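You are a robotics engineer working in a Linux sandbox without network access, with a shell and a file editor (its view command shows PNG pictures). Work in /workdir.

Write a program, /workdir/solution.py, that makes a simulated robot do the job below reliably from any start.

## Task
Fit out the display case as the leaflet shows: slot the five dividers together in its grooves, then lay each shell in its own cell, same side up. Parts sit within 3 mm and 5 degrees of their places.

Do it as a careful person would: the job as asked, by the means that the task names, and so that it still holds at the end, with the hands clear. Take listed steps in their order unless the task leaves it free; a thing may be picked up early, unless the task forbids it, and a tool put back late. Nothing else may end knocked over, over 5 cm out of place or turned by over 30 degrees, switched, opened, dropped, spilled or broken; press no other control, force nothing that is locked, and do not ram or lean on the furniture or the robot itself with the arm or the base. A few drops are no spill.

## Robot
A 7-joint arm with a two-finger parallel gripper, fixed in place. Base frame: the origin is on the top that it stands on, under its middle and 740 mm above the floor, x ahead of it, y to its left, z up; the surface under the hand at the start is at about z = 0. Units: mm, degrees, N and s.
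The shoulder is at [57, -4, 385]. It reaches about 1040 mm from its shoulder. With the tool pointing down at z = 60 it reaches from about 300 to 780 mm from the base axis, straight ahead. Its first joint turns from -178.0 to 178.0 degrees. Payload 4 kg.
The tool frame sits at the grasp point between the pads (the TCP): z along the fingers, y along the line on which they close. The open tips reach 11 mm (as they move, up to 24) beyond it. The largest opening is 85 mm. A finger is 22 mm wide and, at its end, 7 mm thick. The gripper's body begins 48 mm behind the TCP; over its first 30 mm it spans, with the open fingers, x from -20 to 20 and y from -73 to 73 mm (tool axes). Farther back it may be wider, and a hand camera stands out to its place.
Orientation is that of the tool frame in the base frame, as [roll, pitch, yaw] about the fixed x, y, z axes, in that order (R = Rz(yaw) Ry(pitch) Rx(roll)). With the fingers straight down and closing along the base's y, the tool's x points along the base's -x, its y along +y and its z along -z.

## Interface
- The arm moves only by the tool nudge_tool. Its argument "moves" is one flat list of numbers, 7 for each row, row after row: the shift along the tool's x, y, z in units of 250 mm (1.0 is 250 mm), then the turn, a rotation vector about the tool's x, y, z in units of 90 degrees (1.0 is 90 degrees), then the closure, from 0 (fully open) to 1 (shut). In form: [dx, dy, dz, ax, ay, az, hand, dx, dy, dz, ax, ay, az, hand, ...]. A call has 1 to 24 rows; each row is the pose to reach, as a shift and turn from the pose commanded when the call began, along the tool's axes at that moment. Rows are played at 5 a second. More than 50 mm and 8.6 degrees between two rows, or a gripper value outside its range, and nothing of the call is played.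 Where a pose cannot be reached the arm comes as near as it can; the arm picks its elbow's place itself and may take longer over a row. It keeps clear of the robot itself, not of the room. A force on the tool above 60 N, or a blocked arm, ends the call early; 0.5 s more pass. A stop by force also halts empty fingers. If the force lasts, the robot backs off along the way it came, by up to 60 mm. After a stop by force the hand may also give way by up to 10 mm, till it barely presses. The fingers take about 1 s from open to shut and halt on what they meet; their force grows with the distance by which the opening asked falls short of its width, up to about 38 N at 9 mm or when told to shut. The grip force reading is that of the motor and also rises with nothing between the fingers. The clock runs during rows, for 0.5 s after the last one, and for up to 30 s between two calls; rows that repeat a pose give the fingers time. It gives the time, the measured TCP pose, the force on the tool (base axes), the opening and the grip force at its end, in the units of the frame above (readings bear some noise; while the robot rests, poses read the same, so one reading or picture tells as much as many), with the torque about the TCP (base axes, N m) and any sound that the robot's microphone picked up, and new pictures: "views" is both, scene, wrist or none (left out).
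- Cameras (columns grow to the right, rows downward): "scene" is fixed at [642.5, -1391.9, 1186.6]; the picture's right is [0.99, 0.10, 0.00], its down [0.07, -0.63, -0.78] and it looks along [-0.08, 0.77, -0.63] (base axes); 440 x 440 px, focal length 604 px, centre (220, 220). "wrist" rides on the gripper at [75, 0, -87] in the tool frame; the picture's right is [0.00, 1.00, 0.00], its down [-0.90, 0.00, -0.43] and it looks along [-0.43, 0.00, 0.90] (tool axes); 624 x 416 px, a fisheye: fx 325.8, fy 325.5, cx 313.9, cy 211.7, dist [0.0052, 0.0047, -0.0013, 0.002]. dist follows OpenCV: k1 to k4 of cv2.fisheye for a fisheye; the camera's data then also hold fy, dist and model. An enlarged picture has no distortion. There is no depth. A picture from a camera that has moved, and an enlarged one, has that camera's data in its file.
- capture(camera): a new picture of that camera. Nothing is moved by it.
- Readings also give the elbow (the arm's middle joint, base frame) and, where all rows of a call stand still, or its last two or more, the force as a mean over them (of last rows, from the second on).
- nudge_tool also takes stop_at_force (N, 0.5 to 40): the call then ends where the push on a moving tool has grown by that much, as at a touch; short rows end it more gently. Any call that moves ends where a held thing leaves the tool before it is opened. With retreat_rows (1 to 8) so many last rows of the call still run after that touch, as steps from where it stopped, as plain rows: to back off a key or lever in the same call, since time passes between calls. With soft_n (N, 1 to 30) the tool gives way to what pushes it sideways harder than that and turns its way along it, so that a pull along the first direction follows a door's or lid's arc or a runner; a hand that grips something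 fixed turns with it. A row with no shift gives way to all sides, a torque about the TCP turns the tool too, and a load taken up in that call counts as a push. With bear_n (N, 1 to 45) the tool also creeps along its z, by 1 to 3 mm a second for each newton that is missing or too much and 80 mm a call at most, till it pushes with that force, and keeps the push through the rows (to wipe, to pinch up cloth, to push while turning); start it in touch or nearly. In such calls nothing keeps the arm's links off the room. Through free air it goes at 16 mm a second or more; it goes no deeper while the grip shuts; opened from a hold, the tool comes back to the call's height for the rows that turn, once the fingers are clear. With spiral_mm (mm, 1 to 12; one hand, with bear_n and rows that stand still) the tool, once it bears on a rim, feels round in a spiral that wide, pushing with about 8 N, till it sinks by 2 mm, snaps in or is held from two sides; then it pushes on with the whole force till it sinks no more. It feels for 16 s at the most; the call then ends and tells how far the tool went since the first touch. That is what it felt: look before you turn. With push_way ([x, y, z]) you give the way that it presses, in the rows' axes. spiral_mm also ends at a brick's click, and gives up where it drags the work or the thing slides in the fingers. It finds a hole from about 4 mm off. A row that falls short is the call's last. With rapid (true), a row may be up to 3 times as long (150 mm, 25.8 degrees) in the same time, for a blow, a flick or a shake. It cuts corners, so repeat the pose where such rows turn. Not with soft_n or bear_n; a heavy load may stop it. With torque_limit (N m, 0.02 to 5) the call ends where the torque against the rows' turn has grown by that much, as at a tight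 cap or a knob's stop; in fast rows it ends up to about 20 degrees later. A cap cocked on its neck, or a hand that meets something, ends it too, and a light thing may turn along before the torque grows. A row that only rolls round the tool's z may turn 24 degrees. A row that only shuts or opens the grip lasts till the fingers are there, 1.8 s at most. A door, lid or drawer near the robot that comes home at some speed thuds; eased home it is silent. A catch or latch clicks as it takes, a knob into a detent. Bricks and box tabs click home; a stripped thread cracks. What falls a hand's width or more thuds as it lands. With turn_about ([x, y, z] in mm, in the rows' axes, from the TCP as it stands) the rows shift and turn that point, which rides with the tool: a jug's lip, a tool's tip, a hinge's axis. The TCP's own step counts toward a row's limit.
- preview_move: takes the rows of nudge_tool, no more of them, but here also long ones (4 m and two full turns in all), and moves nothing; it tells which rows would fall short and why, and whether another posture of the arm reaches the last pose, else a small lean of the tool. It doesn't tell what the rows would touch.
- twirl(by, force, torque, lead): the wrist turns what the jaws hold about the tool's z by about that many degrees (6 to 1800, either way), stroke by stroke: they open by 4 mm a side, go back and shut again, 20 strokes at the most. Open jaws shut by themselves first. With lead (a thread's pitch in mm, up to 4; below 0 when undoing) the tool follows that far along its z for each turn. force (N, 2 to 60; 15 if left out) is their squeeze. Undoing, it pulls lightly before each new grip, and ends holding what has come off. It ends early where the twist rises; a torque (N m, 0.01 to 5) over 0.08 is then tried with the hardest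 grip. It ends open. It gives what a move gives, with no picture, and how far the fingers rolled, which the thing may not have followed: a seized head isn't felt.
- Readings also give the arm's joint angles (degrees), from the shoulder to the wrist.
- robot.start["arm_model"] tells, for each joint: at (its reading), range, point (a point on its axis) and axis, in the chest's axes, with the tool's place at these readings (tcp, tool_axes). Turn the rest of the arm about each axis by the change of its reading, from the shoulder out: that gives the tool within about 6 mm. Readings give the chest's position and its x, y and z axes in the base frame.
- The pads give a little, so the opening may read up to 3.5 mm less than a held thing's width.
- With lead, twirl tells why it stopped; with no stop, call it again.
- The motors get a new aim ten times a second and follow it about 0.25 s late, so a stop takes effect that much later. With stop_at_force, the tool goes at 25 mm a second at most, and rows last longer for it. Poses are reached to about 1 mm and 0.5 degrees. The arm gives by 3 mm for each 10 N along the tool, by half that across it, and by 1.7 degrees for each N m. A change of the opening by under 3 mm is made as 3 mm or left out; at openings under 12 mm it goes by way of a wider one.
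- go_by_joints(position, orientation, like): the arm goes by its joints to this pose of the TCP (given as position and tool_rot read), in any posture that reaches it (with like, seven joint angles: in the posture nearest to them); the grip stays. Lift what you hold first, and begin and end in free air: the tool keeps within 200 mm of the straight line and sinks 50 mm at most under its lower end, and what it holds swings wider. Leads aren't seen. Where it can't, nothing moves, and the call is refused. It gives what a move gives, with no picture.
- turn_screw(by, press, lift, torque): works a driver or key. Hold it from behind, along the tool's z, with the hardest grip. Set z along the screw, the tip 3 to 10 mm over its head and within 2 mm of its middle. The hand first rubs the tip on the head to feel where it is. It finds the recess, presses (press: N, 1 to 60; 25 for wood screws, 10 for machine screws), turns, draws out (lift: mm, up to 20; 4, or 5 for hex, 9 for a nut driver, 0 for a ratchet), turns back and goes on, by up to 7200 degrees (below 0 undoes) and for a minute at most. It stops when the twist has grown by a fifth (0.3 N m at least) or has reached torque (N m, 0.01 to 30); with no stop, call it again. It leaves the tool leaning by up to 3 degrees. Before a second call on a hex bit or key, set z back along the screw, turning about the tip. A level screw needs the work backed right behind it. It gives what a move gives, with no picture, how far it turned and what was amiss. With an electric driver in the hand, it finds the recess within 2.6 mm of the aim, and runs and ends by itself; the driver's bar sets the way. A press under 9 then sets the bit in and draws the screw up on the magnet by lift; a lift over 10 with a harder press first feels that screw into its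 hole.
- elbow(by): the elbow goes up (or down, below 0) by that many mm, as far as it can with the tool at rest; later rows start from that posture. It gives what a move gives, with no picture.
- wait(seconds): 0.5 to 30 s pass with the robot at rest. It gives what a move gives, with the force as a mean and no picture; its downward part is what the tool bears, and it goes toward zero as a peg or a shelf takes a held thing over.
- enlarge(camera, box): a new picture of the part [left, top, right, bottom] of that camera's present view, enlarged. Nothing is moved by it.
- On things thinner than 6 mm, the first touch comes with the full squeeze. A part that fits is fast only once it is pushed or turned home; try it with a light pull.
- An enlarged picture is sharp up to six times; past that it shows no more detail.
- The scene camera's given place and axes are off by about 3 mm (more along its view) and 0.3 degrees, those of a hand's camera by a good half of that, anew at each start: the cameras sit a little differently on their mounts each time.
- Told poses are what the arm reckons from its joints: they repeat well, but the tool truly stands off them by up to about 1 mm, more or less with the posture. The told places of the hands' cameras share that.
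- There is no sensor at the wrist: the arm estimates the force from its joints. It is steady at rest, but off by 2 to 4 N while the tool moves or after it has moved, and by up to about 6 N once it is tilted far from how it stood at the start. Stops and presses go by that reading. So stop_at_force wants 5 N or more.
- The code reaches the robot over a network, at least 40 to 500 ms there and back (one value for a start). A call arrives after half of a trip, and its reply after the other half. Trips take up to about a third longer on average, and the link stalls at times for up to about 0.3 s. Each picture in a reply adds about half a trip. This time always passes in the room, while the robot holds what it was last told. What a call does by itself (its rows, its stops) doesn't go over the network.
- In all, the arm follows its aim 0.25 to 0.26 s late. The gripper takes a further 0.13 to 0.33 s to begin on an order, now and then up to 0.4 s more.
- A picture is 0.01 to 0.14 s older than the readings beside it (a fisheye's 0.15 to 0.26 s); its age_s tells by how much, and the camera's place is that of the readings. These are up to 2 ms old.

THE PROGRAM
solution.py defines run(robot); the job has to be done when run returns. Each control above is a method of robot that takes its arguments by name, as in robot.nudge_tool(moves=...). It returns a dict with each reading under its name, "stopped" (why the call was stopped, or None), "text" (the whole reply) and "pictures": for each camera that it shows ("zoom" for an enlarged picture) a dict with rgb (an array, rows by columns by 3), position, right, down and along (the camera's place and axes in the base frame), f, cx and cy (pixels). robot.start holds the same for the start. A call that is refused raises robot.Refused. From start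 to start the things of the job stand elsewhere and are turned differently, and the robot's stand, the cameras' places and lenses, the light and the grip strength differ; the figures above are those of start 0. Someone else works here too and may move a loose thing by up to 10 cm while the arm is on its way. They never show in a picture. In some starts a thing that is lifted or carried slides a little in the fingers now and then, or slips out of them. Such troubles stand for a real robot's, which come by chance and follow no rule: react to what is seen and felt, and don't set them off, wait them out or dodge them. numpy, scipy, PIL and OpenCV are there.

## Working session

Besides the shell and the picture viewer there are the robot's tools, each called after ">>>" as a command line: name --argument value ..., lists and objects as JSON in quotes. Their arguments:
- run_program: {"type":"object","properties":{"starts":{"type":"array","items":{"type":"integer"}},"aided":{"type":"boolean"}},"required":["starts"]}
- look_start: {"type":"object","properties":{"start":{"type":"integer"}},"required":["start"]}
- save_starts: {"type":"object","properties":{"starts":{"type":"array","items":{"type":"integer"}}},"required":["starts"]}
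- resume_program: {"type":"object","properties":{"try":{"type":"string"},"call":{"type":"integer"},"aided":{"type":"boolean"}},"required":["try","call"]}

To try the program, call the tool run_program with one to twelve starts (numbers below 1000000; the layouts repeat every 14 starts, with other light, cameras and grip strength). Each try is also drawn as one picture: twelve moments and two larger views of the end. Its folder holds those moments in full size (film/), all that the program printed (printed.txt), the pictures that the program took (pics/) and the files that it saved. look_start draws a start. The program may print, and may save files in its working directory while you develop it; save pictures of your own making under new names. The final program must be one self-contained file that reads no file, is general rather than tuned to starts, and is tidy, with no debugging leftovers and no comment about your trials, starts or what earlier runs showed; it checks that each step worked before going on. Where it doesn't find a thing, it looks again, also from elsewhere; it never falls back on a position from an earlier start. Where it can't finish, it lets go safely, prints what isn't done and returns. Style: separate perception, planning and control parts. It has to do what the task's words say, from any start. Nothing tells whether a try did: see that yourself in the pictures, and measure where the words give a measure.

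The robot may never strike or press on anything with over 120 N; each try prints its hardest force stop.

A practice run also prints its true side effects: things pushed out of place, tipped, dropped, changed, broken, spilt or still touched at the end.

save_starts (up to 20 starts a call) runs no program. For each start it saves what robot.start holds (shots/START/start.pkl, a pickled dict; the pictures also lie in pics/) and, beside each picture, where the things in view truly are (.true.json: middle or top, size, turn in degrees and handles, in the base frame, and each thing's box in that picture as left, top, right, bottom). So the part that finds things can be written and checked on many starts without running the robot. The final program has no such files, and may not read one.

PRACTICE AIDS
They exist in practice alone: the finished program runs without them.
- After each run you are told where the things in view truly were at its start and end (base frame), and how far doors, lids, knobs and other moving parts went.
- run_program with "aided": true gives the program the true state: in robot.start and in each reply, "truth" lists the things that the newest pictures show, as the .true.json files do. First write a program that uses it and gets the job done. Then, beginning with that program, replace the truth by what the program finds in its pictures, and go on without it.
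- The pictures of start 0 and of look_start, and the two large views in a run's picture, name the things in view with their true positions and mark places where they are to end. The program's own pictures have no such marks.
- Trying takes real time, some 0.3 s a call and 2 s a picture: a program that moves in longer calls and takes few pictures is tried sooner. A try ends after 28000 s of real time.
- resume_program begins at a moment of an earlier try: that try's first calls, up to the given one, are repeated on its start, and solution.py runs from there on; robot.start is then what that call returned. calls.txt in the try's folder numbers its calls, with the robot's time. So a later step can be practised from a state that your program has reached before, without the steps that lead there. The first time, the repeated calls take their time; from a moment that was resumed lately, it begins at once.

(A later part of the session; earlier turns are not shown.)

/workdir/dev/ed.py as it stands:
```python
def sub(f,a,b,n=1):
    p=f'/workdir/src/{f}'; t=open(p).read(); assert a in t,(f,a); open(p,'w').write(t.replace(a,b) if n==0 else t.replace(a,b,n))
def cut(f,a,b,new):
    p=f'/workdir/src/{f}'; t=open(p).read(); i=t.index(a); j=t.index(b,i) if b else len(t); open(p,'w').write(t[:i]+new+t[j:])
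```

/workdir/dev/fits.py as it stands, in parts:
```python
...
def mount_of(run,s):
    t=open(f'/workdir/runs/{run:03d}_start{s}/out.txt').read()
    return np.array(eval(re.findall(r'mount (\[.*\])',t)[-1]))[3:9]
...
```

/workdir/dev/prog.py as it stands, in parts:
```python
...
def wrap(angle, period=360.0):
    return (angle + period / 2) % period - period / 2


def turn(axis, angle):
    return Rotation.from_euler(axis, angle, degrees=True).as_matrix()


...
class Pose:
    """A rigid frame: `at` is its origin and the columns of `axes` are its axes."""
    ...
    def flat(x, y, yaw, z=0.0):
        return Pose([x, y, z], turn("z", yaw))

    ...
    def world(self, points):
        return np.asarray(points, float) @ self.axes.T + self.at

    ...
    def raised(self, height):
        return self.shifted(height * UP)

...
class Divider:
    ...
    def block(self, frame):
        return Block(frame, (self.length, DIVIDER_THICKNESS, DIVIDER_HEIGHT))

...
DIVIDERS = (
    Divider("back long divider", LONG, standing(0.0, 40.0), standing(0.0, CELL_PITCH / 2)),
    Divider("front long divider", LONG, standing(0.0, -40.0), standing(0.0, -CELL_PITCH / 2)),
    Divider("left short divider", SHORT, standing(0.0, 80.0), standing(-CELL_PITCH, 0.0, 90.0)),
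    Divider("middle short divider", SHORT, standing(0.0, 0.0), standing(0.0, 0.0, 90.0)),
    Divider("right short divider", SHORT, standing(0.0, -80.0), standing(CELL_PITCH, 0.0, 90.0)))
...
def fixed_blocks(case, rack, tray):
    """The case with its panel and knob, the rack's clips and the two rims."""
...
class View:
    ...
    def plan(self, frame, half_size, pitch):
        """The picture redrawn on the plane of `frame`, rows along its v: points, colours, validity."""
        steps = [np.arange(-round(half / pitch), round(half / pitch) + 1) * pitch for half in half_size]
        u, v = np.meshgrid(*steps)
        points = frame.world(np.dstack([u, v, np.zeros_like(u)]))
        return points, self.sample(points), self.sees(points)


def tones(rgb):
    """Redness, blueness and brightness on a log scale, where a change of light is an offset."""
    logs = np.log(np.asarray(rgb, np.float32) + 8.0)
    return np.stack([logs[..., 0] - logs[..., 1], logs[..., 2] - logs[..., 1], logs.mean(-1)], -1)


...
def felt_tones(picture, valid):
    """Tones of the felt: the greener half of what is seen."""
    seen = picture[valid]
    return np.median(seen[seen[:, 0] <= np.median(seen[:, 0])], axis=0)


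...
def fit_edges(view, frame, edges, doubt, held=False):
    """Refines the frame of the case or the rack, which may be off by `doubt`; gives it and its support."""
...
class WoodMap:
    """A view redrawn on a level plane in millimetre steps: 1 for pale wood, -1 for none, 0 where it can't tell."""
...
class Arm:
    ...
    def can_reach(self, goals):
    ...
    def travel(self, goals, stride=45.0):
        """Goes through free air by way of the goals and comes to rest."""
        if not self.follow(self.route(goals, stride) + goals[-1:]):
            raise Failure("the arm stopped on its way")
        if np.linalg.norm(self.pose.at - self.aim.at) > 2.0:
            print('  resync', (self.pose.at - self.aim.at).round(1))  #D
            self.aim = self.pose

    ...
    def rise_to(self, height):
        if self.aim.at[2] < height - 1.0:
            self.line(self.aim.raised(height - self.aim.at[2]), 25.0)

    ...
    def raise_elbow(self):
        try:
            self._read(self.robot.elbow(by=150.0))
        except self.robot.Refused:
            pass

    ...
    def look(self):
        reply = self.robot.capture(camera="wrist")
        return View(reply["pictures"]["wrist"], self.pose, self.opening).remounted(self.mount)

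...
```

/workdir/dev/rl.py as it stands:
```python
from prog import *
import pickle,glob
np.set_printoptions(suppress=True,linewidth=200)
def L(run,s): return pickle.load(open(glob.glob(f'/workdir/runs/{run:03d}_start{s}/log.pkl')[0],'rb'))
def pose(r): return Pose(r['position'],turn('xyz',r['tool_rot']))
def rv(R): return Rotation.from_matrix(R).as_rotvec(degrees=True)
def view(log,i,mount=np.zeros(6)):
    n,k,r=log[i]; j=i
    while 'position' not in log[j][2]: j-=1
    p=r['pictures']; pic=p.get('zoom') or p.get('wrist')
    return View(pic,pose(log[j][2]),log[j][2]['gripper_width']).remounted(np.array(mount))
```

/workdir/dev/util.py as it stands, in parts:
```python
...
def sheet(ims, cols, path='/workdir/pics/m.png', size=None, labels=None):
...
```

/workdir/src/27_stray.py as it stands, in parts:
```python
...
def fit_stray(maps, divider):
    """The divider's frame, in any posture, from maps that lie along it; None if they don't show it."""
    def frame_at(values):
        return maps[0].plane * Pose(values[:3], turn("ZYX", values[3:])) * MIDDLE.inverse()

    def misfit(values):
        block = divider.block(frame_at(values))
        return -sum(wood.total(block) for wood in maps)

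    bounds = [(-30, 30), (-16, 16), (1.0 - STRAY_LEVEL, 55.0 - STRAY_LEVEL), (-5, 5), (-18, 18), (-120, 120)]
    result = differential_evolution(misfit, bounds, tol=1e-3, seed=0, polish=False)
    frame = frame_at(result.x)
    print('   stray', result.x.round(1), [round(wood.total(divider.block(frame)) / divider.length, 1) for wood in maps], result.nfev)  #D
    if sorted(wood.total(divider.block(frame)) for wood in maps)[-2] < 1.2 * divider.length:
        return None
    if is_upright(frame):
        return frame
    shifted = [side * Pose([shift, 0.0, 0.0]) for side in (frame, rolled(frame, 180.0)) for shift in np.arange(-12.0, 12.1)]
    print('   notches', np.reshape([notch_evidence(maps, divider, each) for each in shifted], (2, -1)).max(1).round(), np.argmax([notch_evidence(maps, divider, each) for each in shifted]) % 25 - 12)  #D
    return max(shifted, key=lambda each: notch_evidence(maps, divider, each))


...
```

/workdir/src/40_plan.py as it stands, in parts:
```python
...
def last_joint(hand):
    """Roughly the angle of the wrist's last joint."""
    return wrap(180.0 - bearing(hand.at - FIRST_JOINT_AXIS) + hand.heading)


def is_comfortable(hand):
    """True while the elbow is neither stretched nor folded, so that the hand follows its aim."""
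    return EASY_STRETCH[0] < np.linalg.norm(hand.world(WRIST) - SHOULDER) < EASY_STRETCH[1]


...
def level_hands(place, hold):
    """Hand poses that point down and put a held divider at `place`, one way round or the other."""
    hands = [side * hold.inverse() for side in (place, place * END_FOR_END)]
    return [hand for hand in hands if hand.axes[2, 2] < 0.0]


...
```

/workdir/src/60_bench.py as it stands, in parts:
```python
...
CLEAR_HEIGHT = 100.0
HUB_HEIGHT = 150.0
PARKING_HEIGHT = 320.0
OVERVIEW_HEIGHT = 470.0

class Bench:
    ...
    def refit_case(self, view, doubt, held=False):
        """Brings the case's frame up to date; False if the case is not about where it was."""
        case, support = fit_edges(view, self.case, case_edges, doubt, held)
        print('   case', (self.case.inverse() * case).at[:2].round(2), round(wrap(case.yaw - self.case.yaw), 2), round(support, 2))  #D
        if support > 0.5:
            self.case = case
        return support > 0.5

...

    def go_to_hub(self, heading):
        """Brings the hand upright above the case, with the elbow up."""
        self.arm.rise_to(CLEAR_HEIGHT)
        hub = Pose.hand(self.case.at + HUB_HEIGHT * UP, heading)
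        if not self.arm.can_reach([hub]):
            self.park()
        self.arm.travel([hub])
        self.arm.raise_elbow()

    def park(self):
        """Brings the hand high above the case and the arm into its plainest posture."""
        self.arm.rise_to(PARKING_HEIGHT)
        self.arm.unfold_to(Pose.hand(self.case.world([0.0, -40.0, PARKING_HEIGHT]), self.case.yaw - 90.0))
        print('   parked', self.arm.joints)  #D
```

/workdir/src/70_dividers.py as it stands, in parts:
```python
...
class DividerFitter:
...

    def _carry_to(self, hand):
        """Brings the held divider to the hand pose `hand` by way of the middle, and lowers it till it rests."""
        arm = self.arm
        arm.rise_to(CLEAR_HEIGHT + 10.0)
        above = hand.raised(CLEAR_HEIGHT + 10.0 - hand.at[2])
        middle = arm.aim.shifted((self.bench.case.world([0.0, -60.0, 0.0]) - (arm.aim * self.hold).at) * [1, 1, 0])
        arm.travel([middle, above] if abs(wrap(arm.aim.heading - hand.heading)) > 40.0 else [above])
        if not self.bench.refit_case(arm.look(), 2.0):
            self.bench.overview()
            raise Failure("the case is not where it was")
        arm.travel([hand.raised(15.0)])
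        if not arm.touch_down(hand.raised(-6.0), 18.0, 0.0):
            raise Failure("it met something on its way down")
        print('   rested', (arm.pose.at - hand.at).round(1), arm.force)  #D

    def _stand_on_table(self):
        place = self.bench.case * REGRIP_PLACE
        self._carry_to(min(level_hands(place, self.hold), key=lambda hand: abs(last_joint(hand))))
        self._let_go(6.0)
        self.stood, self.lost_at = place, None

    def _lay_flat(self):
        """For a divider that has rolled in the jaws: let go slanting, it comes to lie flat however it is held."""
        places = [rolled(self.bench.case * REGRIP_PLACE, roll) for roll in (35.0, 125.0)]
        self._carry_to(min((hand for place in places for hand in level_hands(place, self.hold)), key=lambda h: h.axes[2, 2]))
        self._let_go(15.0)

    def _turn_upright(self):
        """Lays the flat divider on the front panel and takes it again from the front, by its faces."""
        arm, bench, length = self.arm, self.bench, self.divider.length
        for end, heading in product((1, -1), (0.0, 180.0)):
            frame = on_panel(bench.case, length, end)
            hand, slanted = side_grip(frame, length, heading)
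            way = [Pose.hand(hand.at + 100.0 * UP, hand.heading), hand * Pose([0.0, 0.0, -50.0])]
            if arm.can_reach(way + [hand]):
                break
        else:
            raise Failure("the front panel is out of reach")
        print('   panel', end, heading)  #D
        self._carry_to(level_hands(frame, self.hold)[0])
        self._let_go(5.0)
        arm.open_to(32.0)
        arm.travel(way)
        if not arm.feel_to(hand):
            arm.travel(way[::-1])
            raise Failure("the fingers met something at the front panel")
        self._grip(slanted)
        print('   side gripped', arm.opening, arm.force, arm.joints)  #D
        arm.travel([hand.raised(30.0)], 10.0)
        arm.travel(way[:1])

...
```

>>> run_program --starts '[303,307]' --aided true

```text
start 303: the program ran to its end; ended at 227 s after 146 calls; force stops 0; side effects: long slat0 is still touched; picture: runs/022_start303/film.png
truly, at the start (base frame, mm): display case middle [466.0, -72.0, 20.0], turned -47.0 degrees; long divider middle [199.0, 164.0, 19.0], turned -44.0 degrees; long divider middle [254.0, 222.0, 19.0], turned -44.0 degrees; short divider middle [171.0, 135.0, 19.0], turned -44.0 degrees; short divider middle [226.0, 193.0, 19.0], turned -44.0 degrees; short divider middle [281.0, 251.0, 19.0], turned -44.0 degrees; scallop shell middle [697.0, -236.0, 16.0], turned 29.0 degrees; cockle shell middle [655.0, -369.0, 19.0], turned 44.0 degrees; mussel shell middle [696.0, -147.0, 16.0], turned 53.0 degrees; clam shell middle [654.0, -280.0, 16.0], turned 68.0 degrees; whelk shell middle [786.0, -238.0, 18.0], turned 27.0 degrees; snail shell middle [564.0, -279.0, 19.0], turned 20.0 degrees; turret shell middle [699.0,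 -325.0, 16.0], turned 55.0 degrees; periwinkle shell middle [741.0, -193.0, 18.0], turned 40.0 degrees; urchin shell middle [608.0, -235.0, 18.0], turned 31.0 degrees; tiger cowrie shell middle [743.0, -282.0, 18.0], turned 66.0 degrees
truly, at the end (base frame, mm): display case middle [461.0, -85.0, 20.0], turned -47.0 degrees; long divider middle [350.0, -177.0, 87.0], turned 147.0 degrees; long divider middle [494.0, -53.0, 19.0], turned 133.0 degrees; short divider middle [226.0, 193.0, 19.0], turned -44.0 degrees; short divider middle [282.0, 251.0, 19.0], turned -44.0 degrees; scallop shell middle [697.0, -236.0, 16.0], turned 29.0 degrees; cockle shell middle [655.0, -369.0, 19.0], turned 44.0 degrees; mussel shell middle [696.0, -147.0, 16.0], turned 53.0 degrees; clam shell middle [654.0, -280.0, 16.0], turned 68.0 degrees; whelk shell middle [786.0, -238.0, 18.0], turned 27.0 degrees; snail shell middle [564.0, -279.0, 19.0], turned 20.0 degrees; turret shell middle [699.0, -325.0, 16.0], turned 55.0 degrees; periwinkle shell middle [741.0, -193.0, 18.0], turned 40.0 degrees; urchin shell middle [608.0, -235.0, 18.0], turned 31.0 degrees; tiger cowrie shell middle [743.0, -282.0, 18.0], turned 66.0 degrees; conch shell middle [610.0, -324.0, 19.0], turned 57.0 degrees
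[146 227s] front long divider: the arm stopped on its way
[146 227s] not done front long divider

start 307: the program ran to its end; ended at 156 s after 115 calls; force stops 0; side effects: long slat1 is still touched; picture: runs/022_start307/film.png
truly, at the start (base frame, mm): display case middle [370.0, 280.0, 20.0], turned -2.0 degrees; long divider middle [75.0, 256.0, 19.0], turned -1.0 degrees; long divider middle [77.0, 336.0, 19.0], turned -1.0 degrees; short divider middle [74.0, 216.0, 19.0], turned -1.0 degrees; short divider middle [76.0, 296.0, 19.0], turned -1.0 degrees; short divider middle [78.0, 376.0, 19.0], turned -1.0 degrees; scallop shell middle [660.0, 325.0, 16.0], turned 74.0 degrees; cockle shell middle [724.0, 202.0, 19.0], turned 89.0 degrees; mussel shell middle [596.0, 388.0, 16.0], turned 98.0 degrees; clam shell middle [660.0, 264.0, 16.0], turned 113.0 degrees; whelk shell middle [724.0, 387.0, 18.0], turned 72.0 degrees; snail shell middle [596.0, 202.0, 19.0], turned 65.0 degrees; turret shell middle [724.0, 264.0, 16.0], turned 100.0 degrees; periwinkle shell middle [660.0, 388.0, 18.0], turned 85.0 degrees; urchin shell middle [596.0, 264.0, 18.0], turned 76.0 degrees; tiger cowrie shell middle [724.0, 326.0, 18.0], turned 111.0 degrees
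truly, at the end (base frame, mm): display case middle [370.0, 280.0, 20.0], turned -2.0 degrees; long divider middle [75.0, 256.0, 19.0], turned -1.0 degrees; long divider middle [366.0, 112.0, 89.0], turned -2.0 degrees; short divider middle [74.0, 216.0, 19.0], turned -1.0 degrees; short divider middle [76.0, 296.0, 19.0], turned -1.0 degrees; short divider middle [78.0, 376.0, 19.0], turned -1.0 degrees; scallop shell middle [660.0, 325.0, 16.0], turned 74.0 degrees; cockle shell middle [724.0, 202.0, 19.0], turned 89.0 degrees; mussel shell middle [596.0, 388.0, 16.0], turned 98.0 degrees; clam shell middle [660.0, 264.0, 16.0], turned 113.0 degrees; whelk shell middle [724.0, 387.0, 18.0], turned 72.0 degrees; snail shell middle [596.0, 202.0, 19.0], turned 65.0 degrees; turret shell middle [724.0, 264.0, 16.0], turned 100.0 degrees; periwinkle shell middle [660.0, 388.0, 18.0], turned 85.0 degrees; urchin shell middle [596.0, 264.0, 18.0], turned 76.0 degrees; tiger cowrie shell middle [724.0, 326.0, 18.0], turned 111.0 degrees
[115 156s] back long divider: the arm stopped on its way
[115 156s] not done back long divider
```

```bash
cd /workdir; cat > dev/srep.sh <<'E'
#!/bin/bash
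for d in /workdir/runs/$(printf %03d $1)_start${2:-*}; do echo "== $(basename $d)"
grep -vE "\]    (case|held|error|entered|pressed|rack|seen|DOWN) |overview 0|mount|the force on the tool changed" $d/out.txt | sed -E 's/np.float64//g; s/array//g; s/ +/ /g; s/the commanded pose[^[]*//' | cut -c1-${W:-190} | uniq -f2 | head -${N:-40}; done
E
chmod +x dev/srep.sh; N=34 dev/srep.sh 22
```

```text
== 022_start303
[5 13s] parked [-18.4 18.3 -6.6 101.4 2.2 60.7 52.1]
[21 39s] DIVIDER back long divider (-35.0, 15.0) [0. 0. 0.]
[32 58s] DROP row 3 of 11 [407.9 21.1 121.4]
[32 58s] back long divider: the arm stopped on its way
[42 71s] bar [428. 1. 110.] (([345., 95., 15.]), -46)
[51 78s] stray [ 0.7 -0.4 9.1 -0.1 -3.7 -97.5] [19.0, 19.7, 20.2] 3330
[51 78s] notches [ 1. 451.] 0
[51 78s] TRUE [343.0, 95.0, 24.0] -46.0 90 [13.0, 34.0]
[51 78s] STRAY [344.9 94.5 24.1] -46.6 [0.06 0.99 0.13]
[55 84s] stray grip [ 2. 18. -9.] 38.5
[59 94s] stray gripped 22.1 [ 0.8 -0.1 1.2] [-0. 0.1 0.2]
[62 97s] panel 1 0.0
[67 104s] rested [0.2 0.3 1.4] [-0.5 1.2 -0.1]
[74 122s] side gripped 4.8 [-2.5 -0.4 0.7] [-98.1 107.5 -77.6 85.6 42.8 49.8 173.5]
[82 142s] rested [0.2 0.5 3.8] [-0.6 -1.7 0. ]
[90 155s] DIVIDER back long divider (-35.0, 15.0) [0. 0. 0.]
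[116 186s] seated 1.0 [0. 0.37 0. ]
[121 192s] DIVIDER front long divider (0.0, 30.0) [25. 25. 0.]
[132 214s] STOP REACH [ 342.2 -172. 111.5] [ 333.4 -177.3 110. ] [-64.8 50. -48.8 145.1 -58.6 -41.7 59.3]
[132 214s] front long divider: the arm stopped on its way
[133 215s] STOP REACH [ 342.9 -172.2 111.3] [ 333.4 -177.3 110. ] [-70. 56.5 -58.7 144.7 -64.6 -50.8 65.5]
[133 215s] front long divider: the arm stopped on its way
[134 216s] STOP REACH [ 342.6 -172.6 111.7] [ 333.4 -177.3 110. ] [-74.2 65.5 -69.3 145.2 -67.8 -63.2 69.9]
[134 216s] front long divider: the arm stopped on its way
[135 217s] STOP REACH [ 342.6 -172.3 111.5] [ 333.4 -177.3 110. ] [-74.2 65.5 -69.3 145.2 -67.8 -63.2 69.9]
[135 217s] front long divider: the arm stopped on its way
[136 218s] STOP REACH [ 342.6 -172.4 111.6] [ 333.4 -177.3 110. ] [-74.2 65.5 -69.3 145.2 -67.8 -63.2 69.9]
[136 218s] front long divider: the arm stopped on its way
[137 219s] STOP REACH [ 342.6 -172.4 111.5] [ 333.4 -177.3 110. ] [-74.2 65.5 -69.3 145.2 -67.8 -63.2 69.9]
[137 219s] front long divider: the arm stopped on its way
[138 220s] STOP REACH [ 342.6 -172.4 111.6] [ 333.4 -177.3 110. ] [-74.2 65.5 -69.3 145.2 -67.8 -63.2 69.9]
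[138 220s] front long divider: the arm stopped on its way
[139 221s] STOP REACH [ 342.6 -172.4 111.6] [ 333.4 -177.3 110. ] [-74.2 65.5 -69.3 145.2 -67.8 -63.2 69.9]
[139 221s] front long divider: the arm stopped on its way
== 022_start307
[20 30s] DIVIDER back long divider (-35.0, 15.0) [0. 0. 0.]
[31 46s] DROP row 0 of 9 [216.6 314. 120.9]
[31 46s] back long divider: the arm stopped on its way
[41 58s] bar [245. 313. 110.] (([131., 341., 15.]), -2)
[50 64s] stray [ -3.2 1.9 10.6 -0.2 -2.7 -68. ] [14.7, 15.6, 11.1] 7200
[50 64s] notches [340. 75.] -6
[50 64s] TRUE [121.0, 344.0, 23.0] -2.0 90 [15.0, 31.0]
[50 64s] STRAY [121.8 343.5 25.3] -1.7 [ 0.05 -0.93 0.37]
[54 70s] stray grip [ 58. -14. -5.] 32.3
[58 80s] stray gripped 22.0 [-0.6 -1. -1.3] [-0.2 -0. -0. ]
[61 82s] panel 1 0.0
[67 94s] rested [-0.3 0.7 3.4] [-0.8 0. -0.6]
[74 111s] side gripped 4.9 [ 0. 0.4 -0.4] [-51.9 107.6 -75.2 93. 46.2 42.1 168.2]
[78 127s] resync [1.9 1.8 0.1]
[80 128s] STOP REACH [258.9 116.4 110.1] [256.9 114.6 42.6] [ -16.1 77.4 -85.6 144.8 85.7 77.3 -129.9]
[80 128s] back long divider: the arm stopped on its way
[81 129s] STOP REACH [258.9 116.4 110.1] [256.4 114.3 110. ] [ -16.1 77.4 -85.6 144.8 85.6 77.3 -129.9]
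[81 129s] back long divider: the arm stopped on its way
[82 130s] STOP REACH [258.9 116.3 110.1] [256.4 114.3 110. ] [ -16.1 77.4 -85.6 144.8 85.6 77.3 -129.9]
[82 130s] back long divider: the arm stopped on its way
[83 131s] STOP REACH [258.4 115.6 111.1] [256.4 114.3 110. ] [ -16.2 77.2 -85.8 145. 85.4 77.3 -129.9]
[83 131s] back long divider: the arm stopped on its way
[84 132s] resync [2.6 0.8 0.2]
[86 133s] STOP REACH [259.9 115.8 76.1] [256.4 114.3 42.6] [ -15.9 89.6 -85.8 145.1 92.7 87.2 -131.4]
[86 133s] back long divider: the arm stopped on its way
[88 135s] resync [1.3 1.5 0.7]
[90 136s] STOP REACH [258. 115.6 110.6] [256.8 114.1 42.6] [ -16.5 77.5 -86. 144.9 85.4 77.4 -129.5]
[90 136s] back long divider: the arm stopped on its way
[91 138s] resync [2.3 0.5 0.4]
[93 139s] STOP REACH [260.4 116.6 76.5] [256.9 114.2 42.6] [ -15.5 89.4 -85.9 144.9 92.4 87.3 -131.6]
[93 139s] back long divider: the arm stopped on its way
[95 141s] resync [2.5 1.1 0.6]
[97 142s] STOP REACH [259.7 115.8 76.3] [257. 113.9 42.6] [ -15.7 89.6 -85.9 144.9 92.3 87.3 -131.4]
[97 142s] back long divider: the arm stopped on its way
```

```bash
cd /workdir/dev; python3 - <<'E'
from ed import *
sub('27_stray.py','np.arange(-12.0, 12.1)','np.arange(-24.0, 24.1)')
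sub('27_stray.py','% 25 - 12','% 49 - 24')
cut('70_dividers.py','    def _carry_to','        if not self.bench.refit_case(arm.look(), 2.0):','''    def _carry_to(self, hands):
        """Brings the hand to the easiest of these poses, and lowers the held divider till it rests."""
        arm = self.arm
        hand = min(hands, key=lambda each: (not is_comfortable(each), abs(wrap(each.heading - arm.aim.heading))))
        arm.rise_to(CLEAR_HEIGHT + 10.0)
        arm.raise_elbow()
        way = [hand.raised(CLEAR_HEIGHT + 10.0 - hand.at[2])]
        if abs(wrap(hand.heading - arm.aim.heading)) > 40.0 or not arm.can_reach(way + [hand]):
            self.bench.go_to_hub(hand.heading, TURNING_HEIGHT)
            way.insert(0, hand.raised(TURNING_HEIGHT - hand.at[2]))
        arm.travel(way)
''')
sub('70_dividers.py','self._carry_to(min(level_hands(place, self.hold), key=lambda hand: abs(last_joint(hand))))','self._carry_to(level_hands(place, self.hold))')
sub('70_dividers.py','self._carry_to(min((hand for place in places for hand in level_hands(place, self.hold)), key=lambda h: h.axes[2, 2]))','self._carry_to([hand for place in places for hand in level_hands(place, self.hold)])')
sub('70_dividers.py','self._carry_to(level_hands(frame, self.hold)[0])','self._carry_to(level_hands(frame, self.hold))')
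sub('40_plan.py','if hand.axes[2, 2] < 0.0]','if hand.axes[2, 2] < -0.65]')
cut('60_bench.py','    def go_to_hub','    def park','''    def go_to_hub(self, heading, height=HUB_HEIGHT):
        """Brings the hand upright above the case's front half, with the elbow up."""
        self.arm.rise_to(height - (HUB_HEIGHT - CLEAR_HEIGHT))
        hub = Pose.hand(self.case.world([0.0, -60.0, height]), heading)
        if not self.arm.can_reach([hub]):
            self.park()
        self.arm.travel([hub])
        self.arm.raise_elbow()

''')
sub('60_bench.py','HUB_HEIGHT = 150.0\n','HUB_HEIGHT = 150.0\nTURNING_HEIGHT = 220.0  # for turning with a divider in the hand\n')
E
grep -n "go_to_hub" ../src/*.py; python3 build.py harness drop
```

```text
../src/60_bench.py:133:    def go_to_hub(self, heading, height=HUB_HEIGHT):
../src/70_dividers.py:80:        bench.go_to_hub(self._place().yaw)
../src/70_dividers.py:87:            bench.go_to_hub(bench.rack.yaw)
../src/70_dividers.py:109:        bench.go_to_hub(bench.case.yaw - 90.0)
../src/70_dividers.py:116:        bench.go_to_hub(bench.case.yaw - 90.0)
../src/70_dividers.py:151:            self.bench.go_to_hub(hand.heading, TURNING_HEIGHT)
../src/70_dividers.py:293:    bench.go_to_hub(bench.case.yaw - 90.0)
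../src/80_shells.py:59:            self.bench.go_to_hub(self.bench.case.yaw - 90.0)
```

>>> run_program --starts '[303,307,301,305]' --aided true

```text
start 303: the program ran to its end; ended at 788 s after 546 calls; force stops 0; side effects: short slat1 is still touched; picture: runs/023_start303/film.png
truly, at the start (base frame, mm): display case middle [466.0, -72.0, 20.0], turned -47.0 degrees; long divider middle [199.0, 164.0, 19.0], turned -44.0 degrees; long divider middle [254.0, 222.0, 19.0], turned -44.0 degrees; short divider middle [171.0, 135.0, 19.0], turned -44.0 degrees; short divider middle [226.0, 193.0, 19.0], turned -44.0 degrees; short divider middle [281.0, 251.0, 19.0], turned -44.0 degrees; scallop shell middle [697.0, -236.0, 16.0], turned 29.0 degrees; cockle shell middle [655.0, -369.0, 19.0], turned 44.0 degrees; mussel shell middle [696.0, -147.0, 16.0], turned 53.0 degrees; clam shell middle [654.0, -280.0, 16.0], turned 68.0 degrees; whelk shell middle [786.0, -238.0, 18.0], turned 27.0 degrees; snail shell middle [564.0, -279.0, 19.0], turned 20.0 degrees; turret shell middle [699.0, -325.0, 16.0], turned 55.0 degrees; periwinkle shell middle [741.0, -193.0, 18.0], turned 40.0 degrees; urchin shell middle [608.0, -235.0, 18.0], turned 31.0 degrees; tiger cowrie shell middle [743.0, -282.0, 18.0], turned 66.0 degrees
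truly, at the end (base frame, mm): display case middle [466.0, -72.0, 20.0], turned -48.0 degrees; long divider middle [419.0, -115.0, 97.0], turned -98.0 degrees; long divider middle [385.0, -244.0, 27.0], turned -150.0 degrees; short divider middle [340.0, -186.0, 29.0], turned -48.0 degrees; short divider middle [434.0, -106.0, 52.0], turned -93.0 degrees; scallop shell middle [697.0, -236.0, 16.0], turned 29.0 degrees; cockle shell middle [655.0, -369.0, 19.0], turned 44.0 degrees; mussel shell middle [696.0, -147.0, 16.0], turned 53.0 degrees; clam shell middle [654.0, -280.0, 16.0], turned 68.0 degrees; whelk shell middle [786.0, -238.0, 18.0], turned 27.0 degrees; snail shell middle [564.0, -279.0, 19.0], turned 20.0 degrees; turret shell middle [699.0, -325.0, 16.0], turned 55.0 degrees; periwinkle shell middle [741.0, -193.0, 18.0], turned 40.0 degrees; urchin shell middle [608.0, -235.0, 18.0], turned 31.0 degrees; tiger cowrie shell middle [743.0, -282.0, 18.0], turned 66.0 degrees; conch shell middle [610.0, -324.0, 19.0], turned 57.0 degrees
[546 788s] middle short divider: it met something on its way down
[546 788s] not done middle short divider

start 307: the program ran to its end; ended at 604 s after 581 calls; force stops 0; side effects: none; picture: runs/023_start307/film.png
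truly, at the start (base frame, mm): display case middle [370.0, 280.0, 20.0], turned -2.0 degrees; long divider middle [75.0, 256.0, 19.0], turned -1.0 degrees; long divider middle [77.0, 336.0, 19.0], turned -1.0 degrees; short divider middle [74.0, 216.0, 19.0], turned -1.0 degrees; short divider middle [76.0, 296.0, 19.0], turned -1.0 degrees; short divider middle [78.0, 376.0, 19.0], turned -1.0 degrees; scallop shell middle [660.0, 325.0, 16.0], turned 74.0 degrees; cockle shell middle [724.0, 202.0, 19.0], turned 89.0 degrees; mussel shell middle [596.0, 388.0, 16.0], turned 98.0 degrees; clam shell middle [660.0, 264.0, 16.0], turned 113.0 degrees; whelk shell middle [724.0, 387.0, 18.0], turned 72.0 degrees; snail shell middle [596.0, 202.0, 19.0], turned 65.0 degrees; turret shell middle [724.0, 264.0, 16.0], turned 100.0 degrees; periwinkle shell middle [660.0, 388.0, 18.0], turned 85.0 degrees; urchin shell middle [596.0, 264.0, 18.0], turned 76.0 degrees; tiger cowrie shell middle [724.0, 326.0, 18.0], turned 111.0 degrees
truly, at the end (base frame, mm): display case middle [370.0, 280.0, 20.0], turned -2.0 degrees; long divider middle [365.0, 220.0, 37.0], turned -3.0 degrees; long divider middle [372.0, 326.0, 19.0], turned -2.0 degrees; short divider middle [74.0, 216.0, 19.0], turned -1.0 degrees; short divider middle [76.0, 296.0, 19.0], turned -1.0 degrees; short divider middle [78.0, 376.0, 19.0], turned -1.0 degrees; scallop shell middle [660.0, 325.0, 16.0], turned 74.0 degrees; cockle shell middle [724.0, 202.0, 19.0], turned 89.0 degrees; mussel shell middle [596.0, 388.0, 16.0], turned 98.0 degrees; clam shell middle [660.0, 264.0, 16.0], turned 113.0 degrees; whelk shell middle [724.0, 387.0, 18.0], turned 72.0 degrees; snail shell middle [596.0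, 202.0, 19.0], turned 65.0 degrees; turret shell middle [724.0, 264.0, 16.0], turned 100.0 degrees; periwinkle shell middle [660.0, 388.0, 18.0], turned 85.0 degrees; urchin shell middle [596.0, 264.0, 18.0], turned 76.0 degrees; tiger cowrie shell middle [724.0, 326.0, 18.0], turned 111.0 degrees
[581 604s] front long divider: it is nowhere to be seen
[581 604s] not done front long divider

start 301: the program ran to its end; ended at 341 s after 262 calls; force stops 0; side effects: none; picture: runs/023_start301/film.png
truly, at the start (base frame, mm): display case middle [386.0, 284.0, 20.0], turned 0.0 degrees; long divider middle [80.0, 263.0, 19.0], turned 3.0 degrees; long divider middle [76.0, 343.0, 19.0], turned 3.0 degrees; short divider middle [82.0, 223.0, 19.0], turned 3.0 degrees; short divider middle [78.0, 303.0, 19.0], turned 3.0 degrees; short divider middle [74.0, 383.0, 19.0], turned 3.0 degrees; scallop shell middle [660.0, 325.0, 16.0], turned 74.0 degrees; cockle shell middle [724.0, 202.0, 19.0], turned 89.0 degrees; mussel shell middle [596.0, 388.0, 16.0], turned 98.0 degrees; clam shell middle [660.0, 264.0, 16.0], turned 113.0 degrees; whelk shell middle [724.0, 387.0, 18.0], turned 72.0 degrees; snail shell middle [596.0, 202.0, 19.0], turned 65.0 degrees; turret shell middle [724.0, 264.0, 16.0], turned 100.0 degrees; periwinkle shell middle [660.0, 388.0, 18.0], turned 85.0 degrees; urchin shell middle [596.0, 264.0, 18.0], turned 76.0 degrees; tiger cowrie shell middle [724.0, 326.0, 18.0], turned 111.0 degrees
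truly, at the end (base frame, mm): display case middle [406.0, 324.0, 26.0], turned 38.0 degrees; long divider middle [326.0, 259.0, 28.0], turned 42.0 degrees; long divider middle [375.0, 361.0, 34.0], turned 36.0 degrees; short divider middle [79.0, 224.0, 19.0], turned 3.0 degrees; short divider middle [75.0, 304.0, 19.0], turned 3.0 degrees; short divider middle [71.0, 384.0, 19.0], turned 3.0 degrees; scallop shell middle [661.0, 325.0, 16.0], turned 74.0 degrees; cockle shell middle [728.0, 201.0, 19.0], turned 89.0 degrees; mussel shell middle [597.0, 388.0, 16.0], turned 98.0 degrees; clam shell middle [661.0, 264.0, 16.0], turned 113.0 degrees; whelk shell middle [726.0, 387.0, 18.0], turned 72.0 degrees; snail shell middle [597.0, 201.0, 19.0], turned 65.0 degrees; turret shell middle [725.0, 263.0, 16.0], turned 100.0 degrees; periwinkle shell middle [662.0, 387.0, 18.0], turned 85.0 degrees; urchin shell middle [597.0, 263.0, 18.0], turned 76.0 degrees; tiger cowrie shell middle [727.0, 325.0, 18.0], turned 111.0 degrees
[262 340s] front long divider: the case is not where it was
[262 340s] not done front long divider

start 305: the program ran to its end; ended at 13 s after 18 calls; force stops 0; side effects: none; picture: runs/023_start305/film.png
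truly, at the start (base frame, mm): display case middle [467.0, -87.0, 20.0], turned -42.0 degrees; long divider middle [213.0, 154.0, 19.0], turned -40.0 degrees; long divider middle [264.0, 215.0, 19.0], turned -40.0 degrees; short divider middle [188.0, 123.0, 19.0], turned -40.0 degrees; short divider middle [239.0, 184.0, 19.0], turned -40.0 degrees; short divider middle [290.0, 246.0, 19.0], turned -40.0 degrees; scallop shell middle [697.0, -236.0, 16.0], turned 29.0 degrees; cockle shell middle [655.0, -369.0, 19.0], turned 44.0 degrees; mussel shell middle [696.0, -147.0, 16.0], turned 53.0 degrees; clam shell middle [654.0, -280.0, 16.0], turned 68.0 degrees; whelk shell middle [786.0, -238.0, 18.0], turned 27.0 degrees; snail shell middle [564.0, -279.0, 19.0], turned 20.0 degrees; turret shell middle [699.0, -325.0, 16.0], turned 55.0 degrees; periwinkle shell middle [741.0, -193.0, 18.0], turned 40.0 degrees; urchin shell middle [608.0, -235.0, 18.0], turned 31.0 degrees; tiger cowrie shell middle [743.0, -282.0, 18.0], turned 66.0 degrees
truly, at the end (base frame, mm): display case middle [467.0, -87.0, 20.0], turned -42.0 degrees; long divider middle [213.0, 154.0, 19.0], turned -40.0 degrees; long divider middle [264.0, 215.0, 19.0], turned -40.0 degrees; short divider middle [188.0, 123.0, 19.0], turned -40.0 degrees; short divider middle [239.0, 184.0, 19.0], turned -40.0 degrees; short divider middle [290.0, 246.0, 19.0], turned -40.0 degrees; scallop shell middle [697.0, -236.0, 16.0], turned 29.0 degrees; cockle shell middle [655.0, -369.0, 19.0], turned 44.0 degrees; mussel shell middle [696.0, -147.0, 16.0], turned 53.0 degrees; clam shell middle [654.0, -280.0, 16.0], turned 68.0 degrees; whelk shell middle [786.0, -238.0, 18.0], turned 27.0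 degrees; snail shell middle [564.0, -279.0, 19.0], turned 20.0 degrees; turret shell middle [699.0, -325.0, 16.0], turned 55.0 degrees; periwinkle shell middle [741.0, -193.0, 18.0], turned 40.0 degrees; urchin shell middle [608.0, -235.0, 18.0], turned 31.0 degrees; tiger cowrie shell middle [743.0, -282.0, 18.0], turned 66.0 degrees
<run_path>.Failure: the case can't be made out
[18 13s]
```

```bash
cd /workdir; head -12 runs/023_start305/out.txt | cut -c1-200; python3 - <<'E'
import sys; sys.path.insert(0,'dev')
from rl import *
log=L(23,305)
for n,k,r in log[1:8]: print(n, r if isinstance(r,str) else (r.get('position'), r.get('joint angles'), r['text'][:200] if n=='preview_move' else ''))
E
W=150 N=48 dev/srep.sh 23 301
```

```text
[6 8s] overview failed 0.8185725212097168 0.48188405797101447
[6 8s] survey: the case is not where it was
[10 9s] overview failed 0.8154656887054443 0.47101449275362317
[10 9s] survey: the case is not where it was
[14 11s] overview failed 0.8158121705055237 0.47101449275362317
[14 11s] survey: the case is not where it was
[18 13s] overview failed 0.8156349658966064 0.4746376811594203
[18 13s] survey: the case is not where it was
[18 13s] Traceback (most recent call last):
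  File "solution.py", line 1951, in run
    try: _run(rec)
         ~~~~^^^^^
nudge_tool ([543.4, 3.8, 360.3], [-32.3, 37.4, -58.9, 80.4, 31.9, 79.5, 153.3], '')
nudge_tool ([543.5, 3.9, 359.7], [-32.3, 37.5, -58.8, 80.4, 31.9, 79.5, 153.3], '')
capture (None, None, '')
preview_move (None, None, 'every row is in reach')
nudge_tool ([422.9, -121.6, 359.5], [-66.6, 13.5, -33.5, 108.7, -20.9, 57.7, 91.9], '')
capture (None, None, '')
capture (None, None, '')
== 023_start301
[20 33s] DIVIDER back long divider (-35.0, 15.0) [0. 0. 0.]
[31 50s] DROP row 0 of 9 [223.6 317. 121. ]
[31 50s] back long divider: the arm stopped on its way
[41 64s] bar [253. 318. 110.] (([145., 335., 15.]), 3)
[50 71s] stray [-17.6 0.1 7.7 -0.5 -1.2 3.4] [1.6, 4.4, 11.2] 4050
[50 71s] TRUE [128.0, 333.0, 21.0] 3.0 1 [8.0, 35.0]
[50 71s] STRAY [127.3 333.8 22.7] 2.5 [0.02 0.06 1. ]
[54 77s] stray grip [-2. 1. 11.] 16.3
[58 88s] stray gripped 4.9 [ 0.7 -0.1 -0.7] [-0.8 0.1 0.4]
[67 100s] rested [-0.2 0.3 1.2] [0.2 0. 1.1]
[74 109s] DIVIDER back long divider (-35.0, 15.0) [0. 0. 0.]
[106 149s] seated 1.0 [0. 0.22 0.2 ]
[116 154s] DIVIDER front long divider (30.0, 25.0) [0. 0. 0.]
[132 179s] rested [-0.1 0.8 0.5] [1.5 0.3 1. ]
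[139 187s] DIVIDER front long divider (-35.0, 15.0) [0. 0. 0.]
[150 203s] DROP row 3 of 7 [357. 269.6 120.4]
[150 203s] front long divider: the arm stopped on its way
[160 217s] bar [386. 269. 110.] (([399., 201., 15.]), 0)
[169 225s] stray [-5. 0.1 -3.1 0. -8. 65.9] [1.2, 1.3, 1.5] 6660
[169 225s] notches [5. 7.] 22
[169 225s] TRUE [384.0, 281.0, 37.0] -1.0 0 [26.0, 48.0]
[169 225s] STRAY [415.7 201.6 15. ] 0.0 [ 0.14 -0.9 -0.4 ]
[173 232s] stray grip [ 2. -14. -17.] 38.1
[178 244s] stray gripped 23.9 [ 1.3 -3.8 1.5] [-0.4 -2.2 3.1]
[181 247s] panel 1 0.0
[185 255s] STOP stopped in row 15: the held thing left the tool; [395.3 226.7 200. ] [384.4 240.3 220. ] [ 41.8 29.2 10.9 111.7 -8.2 39.8 84.3]
[185 255s] front long divider: the arm stopped on its way
[192 263s] overview failed 0.685708224773407 0.4746376811594203
[192 263s] front long divider: the case is not where it was
[199 271s] overview failed 0.6963509917259216 0.48188405797101447
[199 271s] front long divider: the case is not where it was
[206 279s] overview failed 0.6895099878311157 0.4782608695652174
[206 279s] front long divider: the case is not where it was
[213 287s] overview failed 0.6903766989707947 0.4927536231884058
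[213 287s] front long divider: the case is not where it was
[220 295s] overview failed 0.6879222393035889 0.48188405797101447
[220 295s] front long divider: the case is not where it was
[227 302s] overview failed 0.6842776536941528 0.4891304347826087
[227 302s] front long divider: the case is not where it was
[234 310s] overview failed 0.6903047561645508 0.48188405797101447
[234 310s] front long divider: the case is not where it was
[241 318s] overview failed 0.6884210705757141 0.4746376811594203
[241 318s] front long divider: the case is not where it was
[248 325s] overview failed 0.6862934827804565 0.4746376811594203
[248 325s] front long divider: the case is not where it was
[255 333s] overview failed 0.6890785098075867 0.48188405797101447
[255 333s] front long divider: the case is not where it was
[262 340s] overview failed 0.6868606805801392 0.4782608695652174
```

```bash
cd /workdir/dev; cat > st.py <<'E'
from fits import *
def strays(run,s):
    """each search: bench-like state, coarse view, fine views"""
    log=L(run,s); M=mount_of(run,s); out=[]; racked=set(DIVIDERS); seated=set(); D={d.name:d for d in DIVIDERS}; cur=None
    for l in open(f'/workdir/runs/{run:03d}_start{s}/out.txt'):
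        m=re.match(r'\[(\d+) \d+s\] +(.*)',l)
        if not m: continue
        i,t=int(m[1]),m[2]
        if t.startswith('DIVIDER'):
            d=D[' '.join(t.split()[1:4])]
            if cur and d is not cur: seated.add(cur)
            cur=d; racked.discard(d)
        if re.match(r'overview \d',t):
            P=[eval(x) for x in re.findall(r'\(.*?\)',t)]; v=view(log,i,M)
            case,_=fit_edges(v,Pose.flat(*P[0]),case_edges,1); rack=Pose.flat(*P[1]); tray=Pose.flat(*P[2])
            leaf=case*Pose.flat(*P[3])*Pose(np.zeros(3),turn('x',-28))
            _,c,val=v.plan(case,(300,300),6); felt=felt_tones(tones(c),val)
        if t.startswith('bar'):
            blocks=fixed_blocks(case,rack,tray)+[d.block(rack*d.slot) for d in racked]+[d.block(case*d.seat) for d in seated]
            c=np.array(re.search(r'\[(.*?)\]',t)[1].split(),float)
            out.append(dict(i=i,d=cur,centre=c,view=view(log,i,M),felt=felt,leaf=leaf,blocks=blocks,case=case,fine=[],truth=[x for x in log[i][2].get('truth',[]) if 'divider' in x['name']]))
        if t.startswith('stray ['):
            js=[j for j in range(out[-1]['i']+1,i+1) if log[j][0]=='capture']; out[-1]['fine']=[view(log,j,M) for j in js]
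    return out
def show(w,view,half):
    c=view.plan(w.plane,half,1.0)[1]
    e=np.dstack([128+127*w.values]*3)
    return c[::-1],e[::-1]
if __name__=='__main__':
    import sys
    ims=[]
    for a in sys.argv[1:]:
        run,s,k=map(int,a.split(',')); o=strays(run,s)[k]
        pl=Pose([*o['centre'][:2],15],o['case'].axes); w=WoodMap(o['view'],pl,(250,170),o['felt'],o['leaf'],o['blocks']); ims+=show(w,o['view'],(250,170))
    sheet(ims,2,size=620)
E
python3 st.py 23,301,1 23,307,1; W=150 N=22 ./srep.sh 23 307 | tail -12
```

```text
[70 94s] rested [-0.6 0.7 2. ] [-0.7 -0.8 -1. ]
[78 107s] DIVIDER back long divider (-35.0, 15.0) [0. 0. 0.]
[101 132s] seated 1.0 [0. 0.02 0. ]
[111 136s] DIVIDER front long divider (52.0, 20.0) [5. 0. 0.]
[127 156s] rested [-0.5 -0.1 -0.2] [ 0.3 0.1 -1.8]
[134 164s] DIVIDER front long divider (-35.0, 15.0) [0. 0. 0.]
[145 178s] DROP row 2 of 7 [340.9 266.6 121.7]
[145 178s] front long divider: the arm stopped on its way
[155 191s] bar [370. 266. 110.] None
[158 194s] bar [ 74. 297. 0.] None
[161 197s] bar [370. 295. 0.] (([381., 203., 15.]), 2)
[170 203s] stray [ 4.8 1.3 -14. -3.5 2.7 6.1] [0.1, -0.1, 5.7] 7830
```

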